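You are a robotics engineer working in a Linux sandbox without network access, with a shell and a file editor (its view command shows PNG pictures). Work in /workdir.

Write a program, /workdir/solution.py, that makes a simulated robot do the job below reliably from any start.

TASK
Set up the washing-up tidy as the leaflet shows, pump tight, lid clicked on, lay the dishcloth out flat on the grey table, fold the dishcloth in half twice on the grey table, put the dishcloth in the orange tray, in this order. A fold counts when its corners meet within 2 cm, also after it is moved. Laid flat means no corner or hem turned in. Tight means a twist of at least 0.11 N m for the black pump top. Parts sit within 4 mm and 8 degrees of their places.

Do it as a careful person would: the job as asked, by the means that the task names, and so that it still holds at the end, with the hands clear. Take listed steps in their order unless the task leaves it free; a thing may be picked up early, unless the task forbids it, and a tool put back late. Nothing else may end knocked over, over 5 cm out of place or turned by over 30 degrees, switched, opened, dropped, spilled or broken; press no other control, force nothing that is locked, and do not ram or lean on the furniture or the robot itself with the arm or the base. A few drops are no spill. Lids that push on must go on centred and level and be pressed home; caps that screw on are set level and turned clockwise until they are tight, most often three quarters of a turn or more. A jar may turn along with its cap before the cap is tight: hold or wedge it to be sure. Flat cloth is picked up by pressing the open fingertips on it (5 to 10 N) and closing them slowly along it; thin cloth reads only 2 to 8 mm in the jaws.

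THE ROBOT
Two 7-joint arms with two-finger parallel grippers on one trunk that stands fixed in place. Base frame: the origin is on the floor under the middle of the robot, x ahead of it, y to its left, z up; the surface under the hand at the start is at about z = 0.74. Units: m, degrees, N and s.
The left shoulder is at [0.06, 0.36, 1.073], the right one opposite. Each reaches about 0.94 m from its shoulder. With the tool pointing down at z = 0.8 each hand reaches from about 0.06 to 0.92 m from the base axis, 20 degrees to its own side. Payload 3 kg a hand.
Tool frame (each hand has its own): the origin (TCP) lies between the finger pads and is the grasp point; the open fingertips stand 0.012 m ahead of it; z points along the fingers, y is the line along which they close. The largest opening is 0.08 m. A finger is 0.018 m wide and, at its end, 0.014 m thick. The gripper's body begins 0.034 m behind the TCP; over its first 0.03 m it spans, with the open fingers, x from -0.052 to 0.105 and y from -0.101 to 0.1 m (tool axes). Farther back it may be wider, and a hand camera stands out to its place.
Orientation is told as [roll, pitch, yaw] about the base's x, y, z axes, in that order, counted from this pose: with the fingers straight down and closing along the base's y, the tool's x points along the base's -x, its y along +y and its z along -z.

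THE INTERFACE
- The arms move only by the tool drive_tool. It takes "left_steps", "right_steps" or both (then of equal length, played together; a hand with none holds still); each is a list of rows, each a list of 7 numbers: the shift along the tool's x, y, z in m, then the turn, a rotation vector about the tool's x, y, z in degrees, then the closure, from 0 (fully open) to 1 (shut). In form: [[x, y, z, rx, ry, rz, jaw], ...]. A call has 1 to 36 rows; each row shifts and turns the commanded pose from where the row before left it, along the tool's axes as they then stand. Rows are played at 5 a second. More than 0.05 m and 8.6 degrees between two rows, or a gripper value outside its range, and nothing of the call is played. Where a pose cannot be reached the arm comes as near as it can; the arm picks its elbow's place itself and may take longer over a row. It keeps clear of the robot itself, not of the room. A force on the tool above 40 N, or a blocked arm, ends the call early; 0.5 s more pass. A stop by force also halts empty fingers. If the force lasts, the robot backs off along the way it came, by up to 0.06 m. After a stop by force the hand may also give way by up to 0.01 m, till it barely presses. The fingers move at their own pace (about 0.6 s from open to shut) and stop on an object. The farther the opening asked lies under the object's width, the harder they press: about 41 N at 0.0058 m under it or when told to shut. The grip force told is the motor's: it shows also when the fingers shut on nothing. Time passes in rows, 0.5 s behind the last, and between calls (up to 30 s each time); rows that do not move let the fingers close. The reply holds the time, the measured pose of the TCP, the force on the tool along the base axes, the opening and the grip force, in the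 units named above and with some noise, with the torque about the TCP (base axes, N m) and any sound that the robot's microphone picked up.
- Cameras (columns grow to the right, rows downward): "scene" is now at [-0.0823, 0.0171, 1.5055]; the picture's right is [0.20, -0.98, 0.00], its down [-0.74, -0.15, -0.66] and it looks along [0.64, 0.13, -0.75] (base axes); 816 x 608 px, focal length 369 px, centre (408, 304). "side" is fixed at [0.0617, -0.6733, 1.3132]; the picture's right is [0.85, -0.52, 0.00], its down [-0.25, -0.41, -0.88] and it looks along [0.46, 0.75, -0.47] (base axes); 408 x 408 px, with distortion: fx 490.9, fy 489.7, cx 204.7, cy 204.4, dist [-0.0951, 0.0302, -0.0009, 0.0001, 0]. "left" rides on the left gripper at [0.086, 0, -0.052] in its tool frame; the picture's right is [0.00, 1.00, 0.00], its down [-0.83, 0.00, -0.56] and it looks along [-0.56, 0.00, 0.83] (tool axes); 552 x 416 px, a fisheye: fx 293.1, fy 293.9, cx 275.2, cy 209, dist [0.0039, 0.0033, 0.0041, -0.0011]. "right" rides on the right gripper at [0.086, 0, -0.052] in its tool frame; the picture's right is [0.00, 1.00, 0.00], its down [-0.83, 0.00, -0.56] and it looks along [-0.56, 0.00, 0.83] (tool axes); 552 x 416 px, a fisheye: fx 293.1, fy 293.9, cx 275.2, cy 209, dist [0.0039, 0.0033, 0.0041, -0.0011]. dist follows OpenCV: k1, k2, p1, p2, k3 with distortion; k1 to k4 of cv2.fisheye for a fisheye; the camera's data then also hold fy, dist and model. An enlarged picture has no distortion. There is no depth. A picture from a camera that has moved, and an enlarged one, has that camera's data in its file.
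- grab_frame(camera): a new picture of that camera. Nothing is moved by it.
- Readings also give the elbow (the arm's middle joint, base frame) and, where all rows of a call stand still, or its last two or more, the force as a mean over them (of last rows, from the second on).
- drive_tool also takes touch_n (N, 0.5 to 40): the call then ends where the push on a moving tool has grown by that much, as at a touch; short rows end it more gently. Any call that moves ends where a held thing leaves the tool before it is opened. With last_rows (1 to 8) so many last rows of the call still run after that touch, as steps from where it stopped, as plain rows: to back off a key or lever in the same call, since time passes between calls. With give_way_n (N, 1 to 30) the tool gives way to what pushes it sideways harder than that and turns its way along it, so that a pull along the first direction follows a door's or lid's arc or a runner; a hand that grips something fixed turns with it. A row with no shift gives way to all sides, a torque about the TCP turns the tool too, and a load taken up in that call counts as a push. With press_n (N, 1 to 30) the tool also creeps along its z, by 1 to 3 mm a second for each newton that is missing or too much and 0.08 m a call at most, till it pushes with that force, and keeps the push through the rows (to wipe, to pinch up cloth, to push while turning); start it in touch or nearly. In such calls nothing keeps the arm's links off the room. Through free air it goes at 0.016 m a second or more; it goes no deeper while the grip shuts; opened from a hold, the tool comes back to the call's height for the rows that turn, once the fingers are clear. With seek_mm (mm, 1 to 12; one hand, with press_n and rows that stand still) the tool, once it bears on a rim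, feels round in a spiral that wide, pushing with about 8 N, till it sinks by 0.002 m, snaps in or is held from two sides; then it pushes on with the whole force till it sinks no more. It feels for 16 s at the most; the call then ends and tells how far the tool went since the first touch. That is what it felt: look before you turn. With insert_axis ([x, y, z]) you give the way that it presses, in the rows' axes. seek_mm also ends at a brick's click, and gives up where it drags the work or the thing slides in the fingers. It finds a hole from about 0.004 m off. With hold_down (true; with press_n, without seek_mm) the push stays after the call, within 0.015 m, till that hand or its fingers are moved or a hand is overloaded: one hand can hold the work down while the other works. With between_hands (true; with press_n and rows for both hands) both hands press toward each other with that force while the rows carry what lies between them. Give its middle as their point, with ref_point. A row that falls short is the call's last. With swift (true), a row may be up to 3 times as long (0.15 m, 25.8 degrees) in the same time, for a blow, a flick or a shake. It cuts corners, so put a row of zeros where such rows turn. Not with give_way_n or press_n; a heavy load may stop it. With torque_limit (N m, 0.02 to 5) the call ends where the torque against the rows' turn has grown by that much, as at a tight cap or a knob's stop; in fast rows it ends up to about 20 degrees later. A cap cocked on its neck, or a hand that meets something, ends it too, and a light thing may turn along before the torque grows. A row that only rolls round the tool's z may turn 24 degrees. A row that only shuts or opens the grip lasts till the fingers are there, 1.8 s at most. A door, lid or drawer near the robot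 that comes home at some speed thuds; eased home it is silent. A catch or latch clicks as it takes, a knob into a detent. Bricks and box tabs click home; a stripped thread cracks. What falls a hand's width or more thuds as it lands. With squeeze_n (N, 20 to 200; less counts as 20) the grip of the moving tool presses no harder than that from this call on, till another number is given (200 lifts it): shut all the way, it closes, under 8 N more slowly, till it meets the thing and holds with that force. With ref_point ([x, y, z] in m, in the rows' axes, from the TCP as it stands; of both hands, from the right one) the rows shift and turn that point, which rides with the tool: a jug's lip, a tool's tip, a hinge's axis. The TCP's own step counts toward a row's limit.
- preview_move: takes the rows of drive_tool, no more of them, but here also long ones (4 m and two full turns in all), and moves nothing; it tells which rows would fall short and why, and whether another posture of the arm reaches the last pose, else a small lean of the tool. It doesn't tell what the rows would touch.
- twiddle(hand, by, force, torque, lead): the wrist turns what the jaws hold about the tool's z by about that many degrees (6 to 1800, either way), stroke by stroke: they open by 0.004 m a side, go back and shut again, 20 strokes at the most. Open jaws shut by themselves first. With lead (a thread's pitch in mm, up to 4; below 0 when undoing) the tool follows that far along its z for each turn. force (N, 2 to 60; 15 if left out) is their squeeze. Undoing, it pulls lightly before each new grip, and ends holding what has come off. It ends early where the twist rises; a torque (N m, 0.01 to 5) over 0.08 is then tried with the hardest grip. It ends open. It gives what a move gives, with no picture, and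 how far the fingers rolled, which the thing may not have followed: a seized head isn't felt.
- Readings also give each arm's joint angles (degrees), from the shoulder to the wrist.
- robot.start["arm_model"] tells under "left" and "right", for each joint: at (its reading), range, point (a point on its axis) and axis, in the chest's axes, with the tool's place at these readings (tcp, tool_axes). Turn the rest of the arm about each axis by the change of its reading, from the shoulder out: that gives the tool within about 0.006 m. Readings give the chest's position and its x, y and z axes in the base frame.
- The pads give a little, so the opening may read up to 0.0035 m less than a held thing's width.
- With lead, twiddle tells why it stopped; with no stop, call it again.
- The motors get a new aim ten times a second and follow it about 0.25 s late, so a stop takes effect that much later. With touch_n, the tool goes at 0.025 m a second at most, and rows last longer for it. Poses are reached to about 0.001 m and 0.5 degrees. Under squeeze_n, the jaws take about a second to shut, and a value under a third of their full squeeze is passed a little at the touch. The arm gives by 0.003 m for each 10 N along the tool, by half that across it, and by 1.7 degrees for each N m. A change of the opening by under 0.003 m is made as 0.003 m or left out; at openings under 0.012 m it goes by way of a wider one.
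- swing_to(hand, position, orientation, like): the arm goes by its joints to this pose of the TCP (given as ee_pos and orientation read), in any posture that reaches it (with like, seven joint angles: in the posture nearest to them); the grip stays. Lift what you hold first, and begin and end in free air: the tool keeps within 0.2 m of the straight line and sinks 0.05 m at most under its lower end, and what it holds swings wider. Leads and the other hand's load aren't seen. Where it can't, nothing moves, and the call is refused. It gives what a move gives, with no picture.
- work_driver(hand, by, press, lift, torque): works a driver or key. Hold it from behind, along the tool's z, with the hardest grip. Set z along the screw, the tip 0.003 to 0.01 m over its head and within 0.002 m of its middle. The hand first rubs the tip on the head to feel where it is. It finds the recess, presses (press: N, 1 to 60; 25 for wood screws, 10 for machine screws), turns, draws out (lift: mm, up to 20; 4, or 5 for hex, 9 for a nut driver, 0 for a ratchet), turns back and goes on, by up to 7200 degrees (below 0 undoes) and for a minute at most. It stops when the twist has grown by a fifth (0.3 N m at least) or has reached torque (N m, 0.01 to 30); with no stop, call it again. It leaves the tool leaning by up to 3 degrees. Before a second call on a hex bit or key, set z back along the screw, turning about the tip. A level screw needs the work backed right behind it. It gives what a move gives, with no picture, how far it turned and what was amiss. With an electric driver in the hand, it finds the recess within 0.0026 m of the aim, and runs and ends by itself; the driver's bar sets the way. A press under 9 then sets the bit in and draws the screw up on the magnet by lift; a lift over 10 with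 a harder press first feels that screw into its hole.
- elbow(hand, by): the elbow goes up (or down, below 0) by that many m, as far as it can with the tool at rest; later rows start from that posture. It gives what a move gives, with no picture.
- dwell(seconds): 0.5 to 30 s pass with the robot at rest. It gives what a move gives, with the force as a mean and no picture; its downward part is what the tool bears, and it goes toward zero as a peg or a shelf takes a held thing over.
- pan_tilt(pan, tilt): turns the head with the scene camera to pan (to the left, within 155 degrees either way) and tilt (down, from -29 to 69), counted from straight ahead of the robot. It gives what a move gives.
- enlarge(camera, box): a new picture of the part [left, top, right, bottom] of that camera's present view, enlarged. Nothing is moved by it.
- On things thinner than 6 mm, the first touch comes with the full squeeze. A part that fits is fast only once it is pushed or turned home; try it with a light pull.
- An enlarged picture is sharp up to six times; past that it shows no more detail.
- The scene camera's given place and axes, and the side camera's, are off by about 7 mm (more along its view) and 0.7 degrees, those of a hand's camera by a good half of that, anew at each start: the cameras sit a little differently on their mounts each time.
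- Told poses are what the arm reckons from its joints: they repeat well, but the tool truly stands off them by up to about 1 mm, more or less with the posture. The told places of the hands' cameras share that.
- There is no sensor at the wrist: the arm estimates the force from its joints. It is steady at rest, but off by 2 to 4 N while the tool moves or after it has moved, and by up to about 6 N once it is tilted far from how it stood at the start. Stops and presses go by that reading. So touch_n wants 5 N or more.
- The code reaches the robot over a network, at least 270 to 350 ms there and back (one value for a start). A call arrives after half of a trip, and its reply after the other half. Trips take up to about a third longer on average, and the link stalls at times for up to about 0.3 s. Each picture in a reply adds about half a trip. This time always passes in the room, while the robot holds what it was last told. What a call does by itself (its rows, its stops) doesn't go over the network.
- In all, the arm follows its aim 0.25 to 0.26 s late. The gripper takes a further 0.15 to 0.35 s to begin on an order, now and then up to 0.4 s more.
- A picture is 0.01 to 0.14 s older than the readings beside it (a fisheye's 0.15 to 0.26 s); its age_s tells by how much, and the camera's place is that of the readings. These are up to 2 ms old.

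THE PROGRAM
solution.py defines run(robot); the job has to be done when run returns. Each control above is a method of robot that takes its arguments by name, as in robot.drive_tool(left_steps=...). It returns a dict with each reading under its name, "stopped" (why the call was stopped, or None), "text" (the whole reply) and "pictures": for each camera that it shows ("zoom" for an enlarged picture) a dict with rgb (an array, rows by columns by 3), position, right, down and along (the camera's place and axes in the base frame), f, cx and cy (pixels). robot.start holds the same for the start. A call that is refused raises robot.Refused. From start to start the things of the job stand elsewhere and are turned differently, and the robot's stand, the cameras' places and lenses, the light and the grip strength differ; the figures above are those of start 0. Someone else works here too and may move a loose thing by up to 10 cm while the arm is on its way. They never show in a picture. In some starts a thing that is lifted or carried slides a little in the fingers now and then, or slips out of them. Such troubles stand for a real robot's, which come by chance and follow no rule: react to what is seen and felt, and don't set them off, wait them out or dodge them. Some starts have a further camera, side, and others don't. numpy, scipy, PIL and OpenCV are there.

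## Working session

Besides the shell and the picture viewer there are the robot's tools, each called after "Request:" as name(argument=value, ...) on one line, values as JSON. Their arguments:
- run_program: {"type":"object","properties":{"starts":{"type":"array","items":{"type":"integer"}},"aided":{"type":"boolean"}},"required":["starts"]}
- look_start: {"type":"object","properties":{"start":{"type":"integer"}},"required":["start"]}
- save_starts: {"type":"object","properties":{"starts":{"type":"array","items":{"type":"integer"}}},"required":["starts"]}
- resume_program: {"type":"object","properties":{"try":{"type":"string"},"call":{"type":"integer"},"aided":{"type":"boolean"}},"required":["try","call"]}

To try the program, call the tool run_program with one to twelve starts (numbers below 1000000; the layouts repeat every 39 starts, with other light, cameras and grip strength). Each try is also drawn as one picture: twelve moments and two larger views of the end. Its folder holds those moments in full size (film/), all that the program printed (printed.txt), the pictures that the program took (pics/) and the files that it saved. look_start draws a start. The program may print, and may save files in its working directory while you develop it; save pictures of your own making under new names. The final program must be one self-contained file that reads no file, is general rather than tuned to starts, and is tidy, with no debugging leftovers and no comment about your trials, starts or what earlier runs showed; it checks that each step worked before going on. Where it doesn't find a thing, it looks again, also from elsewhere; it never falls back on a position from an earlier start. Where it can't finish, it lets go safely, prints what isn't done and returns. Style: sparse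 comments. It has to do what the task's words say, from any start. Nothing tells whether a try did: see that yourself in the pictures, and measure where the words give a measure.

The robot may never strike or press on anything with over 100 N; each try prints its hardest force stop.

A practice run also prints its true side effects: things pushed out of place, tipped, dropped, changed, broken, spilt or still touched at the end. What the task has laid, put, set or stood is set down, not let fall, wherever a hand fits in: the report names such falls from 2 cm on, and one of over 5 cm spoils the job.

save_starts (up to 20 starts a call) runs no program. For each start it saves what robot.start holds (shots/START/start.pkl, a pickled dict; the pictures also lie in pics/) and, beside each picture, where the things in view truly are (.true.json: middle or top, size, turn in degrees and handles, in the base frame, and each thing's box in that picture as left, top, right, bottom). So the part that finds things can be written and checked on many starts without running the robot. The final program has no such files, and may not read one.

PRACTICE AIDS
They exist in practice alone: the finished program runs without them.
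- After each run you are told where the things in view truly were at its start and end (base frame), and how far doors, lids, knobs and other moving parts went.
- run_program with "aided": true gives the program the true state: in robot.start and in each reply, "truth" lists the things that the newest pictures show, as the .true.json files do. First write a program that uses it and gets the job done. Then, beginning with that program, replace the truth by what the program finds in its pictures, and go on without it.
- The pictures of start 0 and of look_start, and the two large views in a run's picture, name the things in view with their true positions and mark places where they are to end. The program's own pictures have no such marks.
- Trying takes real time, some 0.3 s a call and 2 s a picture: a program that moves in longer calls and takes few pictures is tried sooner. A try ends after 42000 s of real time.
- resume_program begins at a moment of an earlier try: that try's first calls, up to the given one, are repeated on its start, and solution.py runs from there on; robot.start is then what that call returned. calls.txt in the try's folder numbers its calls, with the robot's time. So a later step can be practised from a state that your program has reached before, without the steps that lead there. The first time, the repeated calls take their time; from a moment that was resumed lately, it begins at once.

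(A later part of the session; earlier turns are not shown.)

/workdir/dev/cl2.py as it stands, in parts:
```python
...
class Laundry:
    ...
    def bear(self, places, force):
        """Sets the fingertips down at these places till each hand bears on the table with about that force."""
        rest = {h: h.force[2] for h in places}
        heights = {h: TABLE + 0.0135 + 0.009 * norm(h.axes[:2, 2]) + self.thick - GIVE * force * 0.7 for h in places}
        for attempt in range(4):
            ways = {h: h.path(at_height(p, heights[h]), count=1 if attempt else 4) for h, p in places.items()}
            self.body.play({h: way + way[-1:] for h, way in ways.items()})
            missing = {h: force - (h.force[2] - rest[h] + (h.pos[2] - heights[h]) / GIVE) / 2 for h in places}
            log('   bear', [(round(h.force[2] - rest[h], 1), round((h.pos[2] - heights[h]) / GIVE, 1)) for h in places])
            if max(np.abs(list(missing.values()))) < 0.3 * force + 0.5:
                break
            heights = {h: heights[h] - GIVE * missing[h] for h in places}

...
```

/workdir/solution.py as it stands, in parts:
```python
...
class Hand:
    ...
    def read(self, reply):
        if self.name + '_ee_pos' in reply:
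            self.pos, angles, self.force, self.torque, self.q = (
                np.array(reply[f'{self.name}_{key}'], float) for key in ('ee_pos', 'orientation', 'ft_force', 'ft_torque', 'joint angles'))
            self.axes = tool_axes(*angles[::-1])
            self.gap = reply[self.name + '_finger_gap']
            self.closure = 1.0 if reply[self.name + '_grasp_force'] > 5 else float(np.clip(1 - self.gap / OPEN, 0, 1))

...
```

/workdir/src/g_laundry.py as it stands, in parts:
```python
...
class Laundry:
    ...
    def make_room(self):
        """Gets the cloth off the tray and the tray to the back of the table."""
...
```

```bash
cd /workdir; cat src/g_laundry.py
```

```text
# ---------------------------------------------------------------- the dishcloth

# How to pinch a corner: how far inside it, at what angle to its bisector, and from what opening.
Nip = namedtuple('Nip', 'depth angle opening')
NIPS = [Nip(0.031, 90, 0.046), Nip(0.02, 0, 0.036), Nip(0.026, 90, 0.056)]
FLIPS = (-90, 90)
HEM_GRIP, CORNER_GRIP = 0.018, 0.026
NARROWEST = 0.056  # half the least distance between the two grips
SCOOPED = 9  # steps in a scoop


def pressing(pos, closing, gap):
    return [Mark(pos + 0.034 * UP, closing, 0, gap, 0.025), Mark(pos + 0.0135 * UP, closing, 0, gap, 0.005)]


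def pinching(pos, closing, gap):
    way = pressing(pos, closing, gap)
    return way + [way[1]._replace(gap=0.014, pace=0.0023), way[1]._replace(gap=0, pace=0.03), Mark(pos + 0.03 * UP, closing, 0, 0, 0.01)]


def stroking(corner, inward, closing):
    """Skims outward over a corner, which turns back what stands up there, and pats it down."""
    way = [(0.1, 0.05, 0.04), (0.095, 0.02, 0.015), (0.06, 0.0175, 0.015), (0.012, 0.0175, 0.01), (0.012, 0.013, 0.002), (0.012, 0.05, 0.02)]
    return [Mark(corner + inset * inward + height * UP, closing, 0, 0, pace) for inset, height, pace in way]


def dropping(pos, closing, side):
    low = at_height(pos, TABLE + 0.024)
    return [Mark(low, closing, 0, gap, 0.01) for gap in (0, 0.014, 0.046)] + [Mark(low + (0.02, 0.02 * side, 0.09), closing, 0, 0.046, 0.02)]


def scooping(tip, front, depth, tilt):
    """The lower finger goes under cloth that overhangs the table, turns it up and waits there for the other finger."""
    sine, cosine, overhang = np.sin(np.radians(tilt)), np.cos(np.radians(tilt)), front - tip[0]
    outside, under, top = -overhang - 0.008, min(depth * sine + 0.002 - 0.87 * overhang, -0.003), depth + 0.004 - overhang
    sunk = min(0.027, 0.078 * sine - 0.014)
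    fingertip = [(outside, 0.025, 0.078, 0.025), (outside, -0.4 * sunk, 0.078, 0.012), (outside + 0.6 * sunk * sine, -sunk, 0.078, 0.006),
                 (under, -sunk, 0.078, 0.012), (under, -0.01, 0.078, 0.005), (0.6 * under + 0.4 * top, 0.002, 0.078, 0.005),
                 (top, 0.014, 0.06, 0.005), (top, 0.014, 0.014, 0.005), (top, 0.014, 0, 0.03)]
    return [Mark(vec(front + x, tip[1], TABLE + z) + gap / 2 * vec(cosine, 0, sine) - 0.012 * vec(sine, 0, -cosine), 0, tilt, gap, pace)
            for x, z, gap, pace in fingertip]


def landing(goal, tilt, side):
    """Lays a scooped hem down on `goal` and sweeps the rear finger over it."""
    end = goal + (0.012 * np.sin(np.radians(tilt)) - 0.028, 0, 0.028)
    return [Mark(end, 0, -tilt, gap, 0.015) for gap in (0, 0.014, 0.022)] + [
        Mark(end + (0.04, 0, 0.004), 0, -0.8 * tilt, 0.022, 0.012), Mark(end + (0.04, 0.02 * side, 0.08), 0, -0.3 * tilt, 0.022, 0.02)]


def paging(tip, goal, tilt, end_tilt):
    """Carries a scooped hem over to the far one like a page."""
    arc = [(0.14, 0.25, tilt), (0.325, 0.375, 0.6 * tilt), (0.5, 0.41, 0), (0.675, 0.36, -0.6 * end_tilt), (0.81, 0.24, -end_tilt)]
    return [Mark(tip + share * (goal - tip) + height * norm(goal - tip) * UP, 0, angle, 0, 0.02) for share, height, angle in arc]


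def stowing(start, goal, turn, tilt, end_tilt):
    """Lifts the packet by its corner and trails it down so that this corner ends on `goal`."""
    lifted, over = start + (0.13, 0, 0.22), goal + 0.21 * heading(turn) + 0.25 * UP
    way = [Mark(start + (0.04, 0, 0.08), 0, tilt, 0, 0.025)] + [Mark(lifted + s * (over - lifted), s * turn, 15, 0, 0.025) for s in (0, 0.5, 1)]
    trail = [(0.2, 0.2, 0), (0.13, 0.14, 0), (0.07, 0.085, 0), (0.024, 0.04, 0), (0.024, 0.04, 0.014), (0.024, 0.042, 0.026),
             (-0.02, 0.055, 0.026), (-0.02, 0.12, 0.026)]
    return way + [Mark(goal + reach * heading(turn) + height * UP, turn, end_tilt, gap, 0.015) for reach, height, gap in trail]


class Laundry:
    """Lays the dishcloth flat, folds it and puts it in the tray, which is slid out of the way meanwhile."""

    def __init__(self, body, room, eyes):
        self.body, self.room, self.eyes, self.crew = body, room, eyes, Crew(body, room)
        self.front, self.near = room.front, min(room.front + 0.027, 0.46)
        self.lane = np.clip(room.wall - 0.609, -0.025, 0.02 if self.front > 0.27 else 0.005)
        self.middle = vec(self.front + 0.2, self.lane, TABLE)
        self.centre, self.edge = room.cloth[:, :3].mean(0), None
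        # A table close to the robot leaves less room for a tilted hand.
        self.tilt, self.overhang, self.behind = (35, 0.019, 0.05) if self.front > 0.27 else (20, 0.013, 0.035)
        self.home, self.rounds, self.fumbles = None, iter(range(80)), 0

    def work(self):
        self.home = self.eyes.find_tray()
        for attempt in range(3):
            try:
                self.make_room()
                quad = self.lay_flat()
                for step in (self.fold, self.fold, self.stow):
                    quad = np.roll(self.check_shape(self.insist(step, quad)), 1, 0)
                tray = self.room.things['tray']
                if (np.abs((quad - tray.pos) @ tray.axes) > np.array(BOXES['tray']) / 2).any():
                    raise Trouble('the dishcloth is not in the tray')
                return
            except Trouble as trouble:
                log('TROUBLE', trouble)  #DEV
                self.withdraw()
                if attempt == 2:
                    self.move_tray(self.home)
                    raise trouble

    def insist(self, step, quad):
        """Repeats a step that fails, for as long as the cloth keeps its shape."""
        self.quad = quad
        for _ in range(3):
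            try:
                return step(self.quad)
            except Trouble as trouble:
                log('TROUBLE', trouble)  #DEV
                self.withdraw()
                seen = self.look()
                if self.pull_in(seen):
                    seen = self.look()
                self.quad = matched(seen.quad(), self.quad)
                if np.abs(sides_of(self.quad) - sides_of(quad)).max() > 0.01:
                    raise trouble
        raise Trouble('the dishcloth cannot be gripped')

    def withdraw(self):
        """Lowers what is still held over the table, lets go and lifts the hands."""
        holding = [hand for hand in self.crew.hands if hand.jaw == 1 and hand.gap > 0.001 and hand.pos[2] > TABLE + 0.06]
        if holding:
            self.body.play({hand: hand.path(vec(self.front + 0.27, hand.pos[1], TABLE + 0.05), step=1, count=20) for hand in holding})
        for hand in self.crew.hands:
            if hand.pos[2] < TABLE + 0.06 or hand in holding:
                hand.set_gap(max(hand.gap, 0.03))
                hand.move(at_height(hand.pos, max(hand.pos[2], TABLE + 0.1)))

    def look(self):
        seen = self.eyes.find_cloth(at_height(self.centre, TABLE))
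        self.centre, self.edge = at_height(seen.centre, TABLE), seen.edge
        return seen

    def make_room(self):
        """Gets the cloth off the tray and the tray to the back of the table."""
        parked = upright((min(self.front + 0.55, 0.94), self.room.wall - 0.789, TABLE), 90)
        for _ in range(3):
            seen, tray = self.look(), self.room.things['tray']
            inside = solids_of('tray', tray)[0](seen.grid[seen.mask > 0] + 0.008 * UP) < -0.004
            if inside.mean() < 0.003:
                break
            if inside.mean() > 0.25:
                self.drag_out(self.centre + 0.004 * UP)
            else:
                self.slide(self.centre, self.centre + 0.08 * LEFT)
        self.move_tray(parked)

    def move_tray(self, goal):
        """Slides the tray by its near rim, sideways at the front of the table and lengthwise along the counter."""
        crew, hand = self.crew, self.body.right
        for _ in range(5):
            tray = self.eyes.find_tray()
            ahead = [max((sign * pose.axes[:, 1] for sign in (1, -1)), key=lambda a: a[0]) for pose in (tray, goal)]
            (start, end), yaws = (pose.pos - 0.1185 * a + 0.02 * UP for pose, a in zip((tray, goal), ahead)), bearing(np.array(ahead))
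            if norm(tray.pos - goal.pos) < 0.012 and abs(yaws[1] - yaws[0]) < 6:
                return
            back = int(end[0] > start[0])
            bend = vec(min(start[0], end[0]), (start, end)[back][1], end[2]), yaws[back]
            way = lambda pos, yaw: [
                Mark(start + 0.03 * UP, yaws[0], 0, 0.03, 0.025), Mark(start, yaws[0], 0, 0.03, 0.01), Mark(start, yaws[0], 0, 0, 0.03),
                Mark(*bend, 0, 0, 0.02), Mark(pos, yaw, 0, 0, 0.025), Mark(pos, yaw, 0, 0.03, 0.03), Mark(pos + 0.1 * UP, yaw, 0, 0.03, 0.03)]
            courses = [Course(cost + abs(lean) / 10, steps_of(hand, way(*stop), flip, lean), stop)
                       for cost, stop in ((0, (end, yaws[1])), (8, bend)) for flip in FLIPS for lean in (0, -8, 8, -16, 16)]
            plan = crew.alone(lambda _: courses, 'tray', hands=[hand])
            crew.arrive(plan)
            if crew.perform(plan, 1, 2, touch_n=8) or crew.perform(plan, 2, 3) or hand.gap < 0.001:
                crew.back_out(plan)
            else:
                crew.perform(plan, 3)
                pos, yaw = plan[hand].tag
                self.room.things['tray'] = upright(at_height(pos, TABLE) + 0.1185 * heading(yaw), yaw + 90)
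        raise Trouble('the tray does not go where it should')

    def slide(self, start, end, turn=0.0, gap=0.07):
        """Drags the cloth under the fingertips; they bear near its leading edge, since what is pushed ahead of them may buckle."""
        ahead = unit(end - start)
        along, across = ((self.edge - start) @ axis for axis in (ahead, np.cross(UP, ahead)))
        reach = min(along[(along > 0) & (np.abs(across) < 0.045)], default=0) * (gap > 0 and abs(turn) < 30)

        def courses(hand):
            way = lambda arm, closing: pressing(start + arm, closing, gap) + [
                Mark(start + share * (end - start) + spin(share * turn * UP) @ arm + height * UP, closing + share * turn, 0, gap, 0.012)
                for share, height in ((0.33, 0.0135), (0.67, 0.0135), (1, 0.0135), (1, 0.07))]
            spare = lambda closing: max(reach - 0.055 - 0.042 * abs(heading(closing) @ ahead), 0)
            return [Course(40 * (spare(closing) - lead), steps_of(hand, way(lead * ahead, closing), 90), (closing, round(lead, 3)))
                    for closing in range(-180, 180, 30) for lead in np.unique(np.linspace(0, spare(closing), 3))]

        log('SLIDE', start[:2].round(3), end[:2].round(3), round(turn)); mark(start, end)  #DEV
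        plan = self.crew.alone(courses)
        self.crew.arrive(plan)
        self.crew.bear(plan, 4, None)
        self.centre = self.centre + (end - start) * (gap > 0)

    def pull_in(self, seen):
        """Slides the cloth onto the table if it hangs over the edge; gives whether it did."""
        overhangs = seen.edge[:, 0].min() < self.front + 0.003
        if overhangs:
            start = vec(max(self.centre[0], self.front + 0.04), self.centre[1:])
            self.slide(start, start + 0.05 * AHEAD)
        return overhangs

    def drag_out(self, pos):
        """Picks the cloth up with one hand and trails it over the free part of the table."""
        stops = [pos + 0.3 * UP, self.middle + (-0.1, 0, 0.33), self.middle + (0.13, 0, 0.04)]

        def courses(hand):
            way = lambda closing: pinching(pos, closing, 0.056) + [Mark(p, closing, 0, 0, 0.03) for p in stops] + dropping(stops[-1], closing, 0)
            return [Course(0, steps_of(hand, way(closing), 90), closing) for closing in range(-180, 180, 30)]

        log('DRAG OUT'); mark(pos, text='drag out')  #DEV
        plan = self.crew.alone(courses, 'tray')
        self.crew.arrive(plan)
        self.crew.bear(plan, 8, 4)
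        self.crew.check_grip(plan, 0.0012, 0.03)
        self.crew.perform(plan, 4)
        self.centre = self.middle

    def lay_flat(self):
        """Spreads the cloth by two corners, then turns it over and smooths it till it is quite flat."""
        tugs, misses, shares, smoothed, swivelled, passes = 0, 0, [], False, False, 0.9
        for _ in self.rounds:
            seen = self.look()
            try:
                if self.pull_in(seen):
                    continue
                if seen.share > 0.95 and not smoothed:
                    smoothed = True
                    self.smooth(seen.quad(), (2, 1), (3, 0))
                    continue
                flat = shares and seen.share > 0.9 and seen.flaw() < passes
                if flat and sides_of(seen.quad())[0] < CLOTH.mean():
                    return seen.quad()
                gaining = len(shares) < (4 if seen.share > 0.9 else 2) or seen.share > max(shares) + 0.03
                if flat or not gaining and not swivelled and seen.share > 0.75:
                    shares, smoothed, swivelled = [0] if flat else [], False, True
                    self.swivel(seen.quad())
                elif gaining and misses < 3 and seen.share > 0.55 and np.diff(seen.near_side()) > 0.19:
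                    smoothed = False
                    self.turn_over(seen)
                    misses, shares, passes = 0, shares + [seen.share], max(passes + 0.1 * (seen.share > 0.9), 1)
                elif seen.share < 0.45 and tugs < 2 and self.tug(seen):
                    tugs += 1
                else:
                    self.spread(seen, misses)
                    tugs, misses, shares, smoothed, swivelled = 0, 0, [], False, False
            except Trouble:
                log('TROUBLE', sys.exc_info()[1])  #DEV
                tugs, misses = 0, misses + 1
                self.withdraw()
        raise Trouble('the dishcloth does not lie flat')

    def swivel(self, quad):
        """Gives the cloth a quarter turn, with the hands on two opposite corners if they can."""
        centre, end = quad.mean(0), self.middle + 0.02 * AHEAD
        log('SWIVEL'); mark(text='swivel')  #DEV
        for quarter, corners in ((90, quad[[3, 1]]), (-90, quad[[0, 2]])):
            turn = quarter + 90 - bearing(quad[0] - quad[1])

            def courses(hand):
                arm = 0.65 * (corners[int(hand.side < 0)] - centre)
                way = lambda closing: pressing(centre + arm, closing, 0.03) + [
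                    Mark(centre + min(2 * s, 1) * (end - centre) + spin(s * turn * UP) @ arm + height * UP, closing + s * turn, 0, 0.03, 0.012)
                    for s, height in [(n / 8, 0.0135) for n in range(1, 9)] + [(1, 0.07)]]
                return [Course(0, steps_of(hand, way(closing), 90), closing) for closing in range(-180, 180, 30)]

            try:
                plan = self.crew.together(courses)
            except Trouble:
                continue
            self.crew.arrive(plan)
            self.centre = end
            return self.crew.bear(plan, 4, None)
        self.slide(centre, end, 90)

    def smooth(self, quad, *groups):
        inward = unit(unit(np.roll(quad, 1, 0) - quad) + unit(np.roll(quad, -1, 0) - quad))
        log('SMOOTH'); mark(text='smooth')  #DEV
        for group in groups:
            way = lambda closing: sum((stroking(quad[i], inward[i], closing) for i in group), [])
            plan = self.crew.alone(lambda hand: [Course(0, steps_of(hand, way(closing), 90), closing) for closing in range(-180, 180, 30)])
            self.crew.arrive(plan)
            self.crew.perform(plan, 1)

    def tug(self, seen):
        """Draws out the less clear end of the likeliest hem; gives whether there was need."""
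        for first, second in seen.hems()[:1]:
            tip, chord = max(first, second, key=lambda tip: tip.misfit), first.pos - second.pos
            start = at_height(tip.pos, TABLE) + 0.016 * heading(tip.inward)
            end = start + 0.06 * unit(unit(start - self.centre) + 0.5 * unit(np.cross(chord, UP)))
            if (tip.misfit > 0.2 or norm(chord) < 0.17) and min(start[0], end[0]) > self.front + 0.03:
                log('TUG %.2f %.2f' % (first.misfit, second.misfit)); mark(first.pos, second.pos, text='tug')  #DEV
                try:
                    self.slide(start, end, gap=0)
                except Trouble:
                    return False
                return True
        return False

    def laying(self, y, drop):
        """Places for a held hem, from which what hangs below it is drawn over the table's edge onto its top."""
        back, end = self.front - self.behind, self.near + drop
        ramp = np.linspace((back, y, TABLE + drop - 0.045), (end - 0.04, y, TABLE + 0.051), 5)
        return [vec(back, y, TABLE + drop + 0.05), *ramp, vec(end, y, TABLE + 0.036)]

    def spread(self, seen, misses):
        """Hangs the cloth from the likeliest hem and lays it down."""
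        hems = [hem for hem in seen.hems() if min(tip.pos[0] for tip in hem) > self.front + 0.008][:3]
        first = misses // len(NIPS) % max(len(hems), 1)
        for tips in hems[first:] + hems[:first]:
            for away in (True, False):
                ends = tips if away else tips[::-1]
                if abs(wrap(90 - bearing(ends[0].pos - ends[1].pos))) < 115:
                    try:
                        plan, steps = self.plan_spread(dict(zip(self.crew.hands, ends)), NIPS[misses % len(NIPS)], away)
                    except Trouble:
                        continue
                    log('SPREAD', 'away' if away else 'toward', ['%.2f' % t.misfit for t in ends], 'nip', misses % 3); mark(*(t.pos for t in ends), text='spread')  #DEV
                    return self.hang_and_lay(plan, steps, 0.0065 + 0.0007 * misses)
            if self.present(*tips):
                return
        tip = min(seen.tips(), key=lambda tip: tip.misfit, default=None)
        self.drag_out(at_height(tip.pos, TABLE) + 0.03 * heading(tip.inward) if tip and misses % 2 == 0 else self.centre)

    def present(self, left, right):
        """Slides the cloth so that these tips lie side by side at its back; gives whether there was need."""
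        turn, end = wrap(90 - bearing(left.pos - right.pos)), self.middle + 0.02 * AHEAD
        end[1] -= (spin(turn * UP) @ ((left.pos + right.pos) / 2 - self.centre))[1]
        needed = abs(turn) > 20 or norm(end - self.centre) > 0.05
        if needed:
            self.slide(self.centre, end, np.clip(turn, -90, 90))
        return needed

    def plan_spread(self, tips, nip, away):
        """Gives a plan, and a function for its steps once the span between the hands is known."""
        places = {hand: at_height(tip.pos, TABLE) + nip.depth * heading(tip.inward) for hand, tip in tips.items()}
        bar = places[self.body.left] - places[self.body.right]
        swing, low = wrap(90 - bearing(bar)), places[self.body.right] + bar / 2 + 0.07 * UP
        top = vec(np.clip(low[0] - 0.1 * away, max(self.front + 0.1, 0.42), 0.62), self.lane, TABLE + 0.37)

        def steps(hand, style, span, drop=0.305):
            (flip, skew, lean, end_lean), inward = style, tips[hand].inward
            start, arm = inward + nip.angle + skew, hand.side * unit(bar) * max(0.46 * norm(bar), 0.1)
            turn = swing + wrap((180 + 45 * hand.side if away else -45 * hand.side) - inward - swing) - skew
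            way = pinching(places[hand], start, nip.opening)
            way += [Mark(low + s * (top - low) + spin(s * swing * UP) @ arm, start + s * turn, 0, 0, 0.045 if s else 0.01)
                    for s in np.linspace(0, 1, 7)]
            way += [Mark(top + hand.side * span / 2 * LEFT, start + turn, 0, 0, 0.0035)]
            way += [Mark(pos, start + turn, 0, 0, 0.03) for pos in self.laying(self.lane + hand.side * span / 2, drop)]
            way += dropping(way[-1].pos, start + turn, hand.side)
            return steps_of(hand, way, flip, np.interp(range(len(way)), [5, 11], [lean, end_lean]))

        leans = [(0, 0), (0, -15), (0, 15), (-15, 0), (15, 0), (-15, -15), (15, 15), (-25, -15), (25, 15)]
        styles = [(flip, skew, *lean) for flip in FLIPS for skew in (0, -20, 20) for lean in leans]
        courses = lambda hand: [Course(abs(s[1]) / 15 + abs(s[2]) / 15 + abs(s[3]) / 30, steps(hand, s, 0.196) + steps(hand, s, 0.28, 0.25)[12:], s)
                                for s in styles]
        return self.crew.together(courses), steps

    def hang_and_lay(self, plan, steps, thickest):
        crew, (left, right) = self.crew, self.crew.hands
        crew.arrive(plan)
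        crew.bear(plan, 8, 4)
        crew.check_grip(plan, 0.0012, thickest)
        crew.perform(plan, 4, 5)
        if crew.perform(plan, 5, 6, **({'touch_n': 7} if norm(left.pos - right.pos) < 0.2 else {})):
            crew.back_out(plan)
            raise Trouble('the two grips are too close along the cloth')
        crew.perform(plan, 6, 12)
        if min(left.gap, right.gap) > 0.0008 and norm(left.pos - right.pos) < 0.32:
            crew.play({hand: steps(hand, course.tag, 0.33)[12:13] for hand, course in plan.items()}, touch_n=5)
        span = max(norm(left.pos - right.pos) - 0.004, 0.196)
        log('   SPAN %.3f' % span, left.gap, right.gap)  #DEV
        crew.play({hand: steps(hand, course.tag, span, CLOTH[int(span < 0.26)] - 0.025)[13:] for hand, course in plan.items()})
        self.centre = self.middle

    def offer(self, quad, count, y, overhang):
        """Slides the cloth till its first one or two corners hang over the table's edge; gives its corners."""
        goal = vec(self.front - overhang, y, TABLE)
        for _ in range(4):
            turn = -bearing(quad[2] - quad[0] if count == 1 else np.cross(quad[0] - quad[1], UP))
            centre, point = quad.mean(0), quad[:count].mean(0)
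            told_offer(quad, count, goal)  #DEV
            if np.abs(quad[:count, 0] - goal[0]).max() < 0.006 and abs(point[1] - y) < 0.015 and abs(turn) < 8:
                return quad
            end = goal + spin(turn * UP) @ (centre - point)
            self.slide(centre, end + 0.003 * unit(end - centre), turn)
            meant = end + (quad - centre) @ spin(turn * UP).T
            self.quad = quad = matched(self.look().quad(), meant)
            # What droops shows less overhang than it has.
            droops = quad[:count, 0] < self.front - 0.003
            quad[:count, 0] = np.where(droops, np.minimum(quad, meant)[:count, 0], quad[:count, 0])
        raise Trouble('the dishcloth does not slide to the edge of the table')

    def scoop(self, plan, least):
        crew = self.crew
        crew.arrive(plan)
        if crew.perform(plan, 1, 2, touch_n=10) or crew.perform(plan, 2, 4, touch_n=10):
            crew.back_out(plan)
            raise Trouble('a finger has met something at the edge of the table')
        crew.perform(plan, 4, SCOOPED)
        self.fumbles += 1
        crew.check_grip(plan, least, 0.012)
        self.fumbles = 0

    def carry_hem(self, hem, courses_at):
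        """Scoops a hem of this length as far inside its corners as both hands can, since a corner slips off the finger, and goes on."""
        for half in np.arange(max(hem / 2 - 0.04 - 0.015 * min(self.fumbles, 2), NARROWEST), max(hem / 2 - 0.02, 0.07), 0.007):
            courses = lambda hand: courses_at(hand, hand.side * half)
            with suppress(Trouble):
                plan = self.crew.together(courses)
                break
        else:
            raise Trouble('the hands cannot reach the hem together')
        log('   inset %.0f' % (500 * hem - 1000 * half))  #DEV
        self.scoop(plan, 0.0012)
        if all(abs(hand.q[2] - course.station.q[2]) < 20 for hand, course in plan.items()):
            return self.crew.perform(plan, SCOOPED)
        log('   REPLAN')  #DEV
        # An arm has put its elbow elsewhere than planned.
        rest = lambda hand: [c._replace(steps=c.steps[SCOOPED:]) for c in courses(hand) if c.tag[0] == plan[hand].tag[0]]
        self.crew.perform(self.crew.together(rest, from_here=True), 0)

    def hem_courses(self, hand, tip, goal, arc, care=0.0):
        """Courses that scoop the hem at `tip`, follow arc(end tilt) and land it on `goal`."""
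        ways = {tilt: scooping(tip, self.front, HEM_GRIP, self.tilt) + arc(tilt) + landing(goal, tilt, hand.side) for tilt in (25, 12, 0)}
        leans = [(lean, lean - hand.side * more) for lean in (0, -9, 9, -17, 17, -25, 25) for more in (0, 11)]
        return [Course(np.abs(lean).sum() / 30 + care * abs(lean[0]) + (25 - tilt) / 10,
                       steps_of(hand, way, flip, np.interp(range(len(way)), [10, 12], lean)), (flip, lean, tilt))
                for tilt, way in ways.items() for flip in FLIPS for lean in leans]

    def turn_over(self, seen):
        """Hangs the cloth from its near hem and lays it down again."""
        quad = seen.quad()
        ends, length = seen.near_side(), CLOTH[int(sides_of(quad)[0] < 0.295)]
        log('TURN OVER', ends.round(3), length); mark(text='turn over')  #DEV
        quad = self.offer(quad, 2, self.lane, self.overhang)

        def courses(hand, offset):
            tip = quad[0] + (ends.mean() - offset) * unit(quad[1] - quad[0])
            arc = lambda tilt: [Mark(tip + (0.035, 0, 0.14), 0, self.tilt / 2, 0, 0.025)] + [
                Mark(pos, 0, -share * tilt, 0, 0.03) for pos, share in zip(self.laying(tip[1], length - 0.023), (0, 0, 0.2, 0.5, 0.8, 1))]
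            return self.hem_courses(hand, tip, vec(self.near + length, tip[1], TABLE), arc)

        self.carry_hem(ends[1] - ends[0], courses)
        self.centre = self.middle

    def fold(self, quad):
        """Folds the side from the first to the second corner onto the one opposite; gives where the corners should then be."""
        log('FOLD'); mark(text='fold')  #DEV
        first = sides_of(quad)[0] > 0.22
        allowance, layers, loose = (vec(0.007, -0.002, 0), 2, (2, 3)) if first else (vec(0.003, 0, 0), 4, (3,))
        if self.fumbles and first:
            self.smooth(quad, (0, 1))
        quad = self.offer(quad, 2, self.lane, self.overhang)
        near, far = quad[:2], quad[:1:-1]

        def courses(hand, offset):
            tip = near.mean(0) + offset * unit(near[0] - near[1])
            goal = far.mean(0) + (offset + 0.002 * hand.side) * unit(far[0] - far[1]) + allowance
            return self.hem_courses(hand, tip, goal, lambda tilt: paging(tip, goal, self.tilt, tilt), 0.1)

        self.carry_hem(sides_of(quad)[0], courses)
        folded = np.vstack([(near + far) / 2, quad[2:]])
        with suppress(Trouble):
            self.smooth(folded + 0.0011 * layers * UP, loose)
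        return folded

    def check_shape(self, model):
        """The cloth's corners, if it has the model's shape."""
        self.centre = model.mean(0)
        seen = self.look()
        quad = matched(seen.quad(), model)
        errors = sides_of(quad) - sides_of(model)
        log('   SHAPE sides', np.round(sides_of(quad) * 1000), 'errors', np.round(errors * 1000), 'moved', np.round((quad - model)[:, :2] * 1000).tolist(), 'fill %.2f' % (seen.share * CLOTH.prod() / np.prod(sides_of(quad)) ** 0.5))  #DEV
        if np.abs(errors).max() > 0.018:
            raise Trouble('the corners of the dishcloth do not meet')
        return quad

    def stow(self, quad):
        """Takes the packet by its first corner, where all four of the cloth's lie, and lays it in the tray."""
        log('STOW'); mark(text='stow')  #DEV
        shape = (quad - quad[0]) @ spin(-bearing(quad[2] - quad[0]) * UP).T
        others = solids_of('tray', self.home) + self.room.solids('cloth', 'tray')[1:]
        ys = self.lane + np.arange(-0.04, 0.2, 0.01)
        hems = np.linspace(shape, np.roll(shape, 1, 0), 8).reshape(-1, 3)
        rooms = np.array([clearance(others, balls(hems + (self.front - 0.027, y, TABLE + 0.01))) for y in ys])
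        quad = self.offer(quad, 1, ys[np.minimum(rooms, 0.04).argmax()], 0.008 + self.overhang)
        self.move_tray(self.home)
        return self.lay_in(quad)

    def lay_in(self, quad):
        tray, sides = self.room.things['tray'], quad[[1, 3]] - quad[0]
        turns = [wrap(bearing(sign * tray.axes[:, 1]) - bearing(max(sides, key=norm))) for sign in (1, -1)]
        models = {turn: tray.pos + (quad - quad.mean(0)) @ spin(turn * UP).T for turn in turns}
        starts = {tilt: scooping(quad[0], self.front, CORNER_GRIP, tilt) for tilt in (self.tilt, self.tilt - 5)}
        ways = [(abs(turn) / 90 + (self.tilt - tilt) / 3 + (35 - end_tilt) / 10,
                 start + stowing(start[-1].pos, models[turn][0], turn, tilt, end_tilt), turn)
                for turn in turns for tilt, start in starts.items() for end_tilt in (35, 20, 5)]
        courses = lambda hand: [Course(cost + abs(lean) / 15, steps_of(hand, way, flip, np.interp(range(len(way)), [9, 12], [0, lean])), turn)
                                for cost, way, turn in ways for flip in FLIPS for lean in (0, -12, 12, -24, 24)]
        plan = self.crew.alone(courses, 'tray')
        self.scoop(plan, 0.0035)
        self.crew.perform(plan, SCOOPED)
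        return models[next(iter(plan.values())).tag]
```

```bash
cd /workdir; cat dev/b.sh; wc -l src/*; cat src/h_run.py; ls runs 2>/dev/null | tail -5; ls
```

```text
cd /workdir
if [ "$1" = final ]; then python3 dev/build.py final src/a_core.py src/b_room.py src/c_view.py src/e_sheet.py src/d_parts.py src/f_tidy.py src/g_courses.py src/g_laundry.py src/h_run.py
else python3 dev/build.py $2 src/a_core.py src/b_room.py src/c_view.py dev/told.py src/e_sheet.py src/d_parts.py src/f_tidy.py src/g_courses.py src/g_laundry.py src/h_run.py dev/$1.py; fi
   466 src/a_core.py
    78 src/b_room.py
    70 src/c_view.py
   451 src/d_parts.py
   154 src/e_sheet.py
   440 src/f_tidy.py
   153 src/g_courses.py
   499 src/g_laundry.py
    18 src/h_run.py
  2329 total
def run(robot):
    body, room = Body(robot), Room()
    eyes = Eyes(body, room)
    jobs = {'setting up the tidy': Tidy, 'laying out, folding and stowing the dishcloth': Laundry}
    if start_no() in _LOG.get('cloth first', ()): jobs = dict(list(jobs.items())[::-1])  #DEV
    try:
        eyes.explore()
        for job, worker in list(jobs.items()):
            worker(body, room, eyes).work()
            del jobs[job]
            log('DONE', job)  #DEV
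        print('The tidy is set up and the folded dishcloth is in the tray.')
    except (Trouble, robot.Refused) as trouble:
        log('FAILED', trouble)  #DEV
        print(f'Not done: {"; ".join(jobs)} ({trouble}).')
    for hand in (body.left, body.right):
        with suppress(Trouble):
            hand.park(room.solids())
055_start357
055_start361
055_start366
055_start368
056_start357
dev
pics
runs
shots
solution.py
src
start0
```

```bash
cd /workdir; cat dev/s8.py; for r in 050 051 052 053 054; do echo == $r; python3 dev/s8.py $r 2>&1 | cut -c1-200 | head -14; done
```

```text
"""s8.py RUN...: what check_shape saw against the true corner distances."""
import re,glob,sys,numpy as np
rows=[]
for f in sorted(glob.glob('/workdir/runs/[0-9][0-9][0-9]_start*/log.txt')):
    if f.split('/')[3][:3] not in sys.argv[1:]: continue
    for l in open(f):
        if l.startswith('CLOTH'): C=np.array([list(map(float,g.split())) for g in re.findall(r'\(([-\d ]+)\)',l)])
        if l.startswith(('FOLD','STOW')): kind=l[:4]
        if 'SHAPE' in l:
            s,e=(np.array(g.split(),float) for g in re.findall(r'\[([-\d .]+)\]',l)[:2]); D=np.linalg.norm(C[:,None]-C,axis=-1)
            k='S' if kind=='STOW' else 'F1' if s.max()>220 else 'F2'
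            rows.append((k,np.sort(D,1)[:,1].max() if k=='F1' else D.max(),f.split('/')[3].replace('start',''),s,e))
for k in ('F1','F2','S'):
    R=sorted([r for r in rows if r[0]==k],key=lambda r:-r[1]); print(k,len(R),'max|err| of those under 13 mm:',np.sort([np.abs(r[4]).max() for r in R if r[1]<13])[-8:])
    for r in R[:9]: print('  %3.0f'%r[1],r[2],r[3].astype(int),r[4].astype(int))
== 050
F1 0 max|err| of those under 13 mm: []
F2 0 max|err| of those under 13 mm: []
S 0 max|err| of those under 13 mm: []
== 051
F1 0 max|err| of those under 13 mm: []
F2 0 max|err| of those under 13 mm: []
S 0 max|err| of those under 13 mm: []
== 052
F1 12 max|err| of those under 13 mm: [4. 5. 5. 5. 5. 5. 6. 7.]
   12 052_273 [278 166 273 167] [ 5 -1  3 -1]
   11 052_283 [277 166 274 166] [ 3 -1  4 -1]
   10 052_281 [277 167 275 169] [ 3 -1  5 -1]
    9 052_288 [278 168 272 166] [ 4  1  2 -2]
    8 052_277 [278 168 274 166] [ 4  1  5 -1]
    8 052_279 [279 168 272 168] [7 1 1 0]
    7 052_285 [277 169 275 167] [4 0 6 0]
    7 052_275 [280 167 273 166] [ 5  1  2 -4]
    5 052_290 [277 168 271 167] [ 4  1  1 -2]
F2 12 max|err| of those under 13 mm: [4. 4. 4. 5. 5. 6. 7. 9.]
   17 052_285 [173 139 170 137] [ 5  0  1 -2]
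   14 052_281 [175 138 170 132] [ 7 -1  3 -8]
   14 052_286 [171 139 177 138] [ 2  1  7 -2]
== 053
F1 0 max|err| of those under 13 mm: []
F2 0 max|err| of those under 13 mm: []
S 0 max|err| of those under 13 mm: []
== 054
F1 13 max|err| of those under 13 mm: [3. 4. 4. 5. 5. 5. 5. 5.]
   50 054_320 [273 158 289 188] [ 7  8 16 19]
   15 054_324 [281 166 272 170] [ 8 -1  3  2]
   14 054_320 [276 171 278 169] [5 4 7 1]
    8 054_316 [277 169 274 168] [4 3 5 0]
    7 054_323 [277 167 272 167] [ 3 -1  2  0]
    7 054_330 [277 167 273 166] [ 5  0  4 -4]
    7 054_315 [276 166 272 167] [2 1 4 0]
    6 054_277 [278 168 273 167] [ 4  2  3 -1]
    6 054_328 [278 166 272 167] [ 5  1  2 -1]
F2 12 max|err| of those under 13 mm: [6. 7. 7. 7. 8. 8. 8. 9.]
   16 054_320 [174 137 168 140] [ 4 -2 -3  0]
   16 054_277 [171 139 171 137] [ 3  0  2 -2]
   12 054_323 [173 141 175 136] [ 6  3  8 -1]
```

```bash
cd /workdir; python3 dev/s8.py $(seq -f %03g 30 54) 2>&1 | cut -c1-200
```

```text
F1 77 max|err| of those under 13 mm: [ 6.  6.  7.  7.  7.  8.  9. 11.]
   50 054_320 [273 158 289 188] [ 7  8 16 19]
   31 030_93 [276 166 275 168] [ 3 -1  4 -1]
   31 038_168 [276 172 288 167] [ 3  5 17  2]
   19 030_88 [277 167 278 168] [2 0 8 2]
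   16 035_1054 [277 166 280 170] [ 4 -2  9  2]
   15 054_324 [281 166 272 170] [ 8 -1  3  2]
   14 035_1063 [277 168 276 167] [2 0 5 0]
   14 045_207 [277 168 273 167] [3 1 4 0]
   14 054_320 [276 171 278 169] [5 4 7 1]
F2 76 max|err| of those under 13 mm: [ 8.  8.  8.  8.  9.  9. 10. 11.]
   36 038_168 [162 139 188 142] [-8  2 15 -3]
   28 030_88 [175 132 165 139] [ 7 -6 -2 -2]
   28 035_1063 [172 133 170 140] [ 4 -6  2  0]
   26 045_207 [169 141 183 140] [ 1  3 14  2]
   25 035_1054 [175 131 178 148] [ 6 -7 13  7]
   19 030_91 [172 139 170 133] [ 4  3  1 -6]
   18 046_240 [176 133 166 141] [ 8 -6 -1  4]
   17 035_1061 [170 137 171 144] [ 1 -1  1  3]
   17 052_285 [173 139 170 137] [ 5  0  1 -2]
S 73 max|err| of those under 13 mm: [ 5.  5.  6.  6.  6.  7.  8. 10.]
   29 045_207 [139 167 137 182] [-1 -2 -4  0]
   27 035_1054 [148 171 126 179] [-2 -2 -5 -1]
   24 030_88 [140 166 137 173] [-2 -5  3  4]
   23 035_1063 [137 165 138 171] [-5 -5  3  0]
   21 037_1055 [137 169 136 171] [-2  0 -2 -1]
   20 035_1055 [136 169 137 171] [-3  0 -1 -1]
   20 052_285 [137 170 137 168] [-1 -2 -2 -4]
   19 031_118 [138 168 135 170] [-4  1 -2 -2]
   19 052_281 [138 171 135 171] [ 4 -2 -4  0]
```

```bash
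cd /workdir; cp -r src /tmp/src_056; python3 - <<'E'
p='src/g_laundry.py'; s=open(p).read()
s=s.replace("if np.abs(errors).max() > 0.018:","if np.abs(errors).max() > 0.012:")
s=s.replace("""        for attempt in range(3):
            try:
                self.make_room()""","""        for attempt in range(4):
            try:
                self.make_room()""").replace("if attempt == 2:\n                    self.move_tray","if attempt == 3:\n                    self.move_tray")
open(p,'w').write(s)
E
diff /tmp/src_056/g_laundry.py src/g_laundry.py; sh dev/b.sh final; wc -l solution.py; grep -nE "\b(log|told|mark|start_no)\(|#DEV|open\(|truth" solution.py | head; awk 'length>150' solution.py | wc -l; python3 -c "import solution"; python3 -m pyflakes solution.py 2>&1 | head
```

```text
81c81
<         for attempt in range(3):
---
>         for attempt in range(4):
94c94
<                 if attempt == 2:
---
>                 if attempt == 3:
470c470
<         if np.abs(errors).max() > 0.018:
---
>         if np.abs(errors).max() > 0.012:
2290 solution.py
657:        red, green, blue = np.log(cv2.GaussianBlur(view.sample(self.grid), (0, 0), 0.9) + 6).transpose(2, 0, 1)
881:    return np.log(cv2.GaussianBlur(rgb, (0, 0), 0.7) + 4)
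0
python3.13: No module named pyflakes
```

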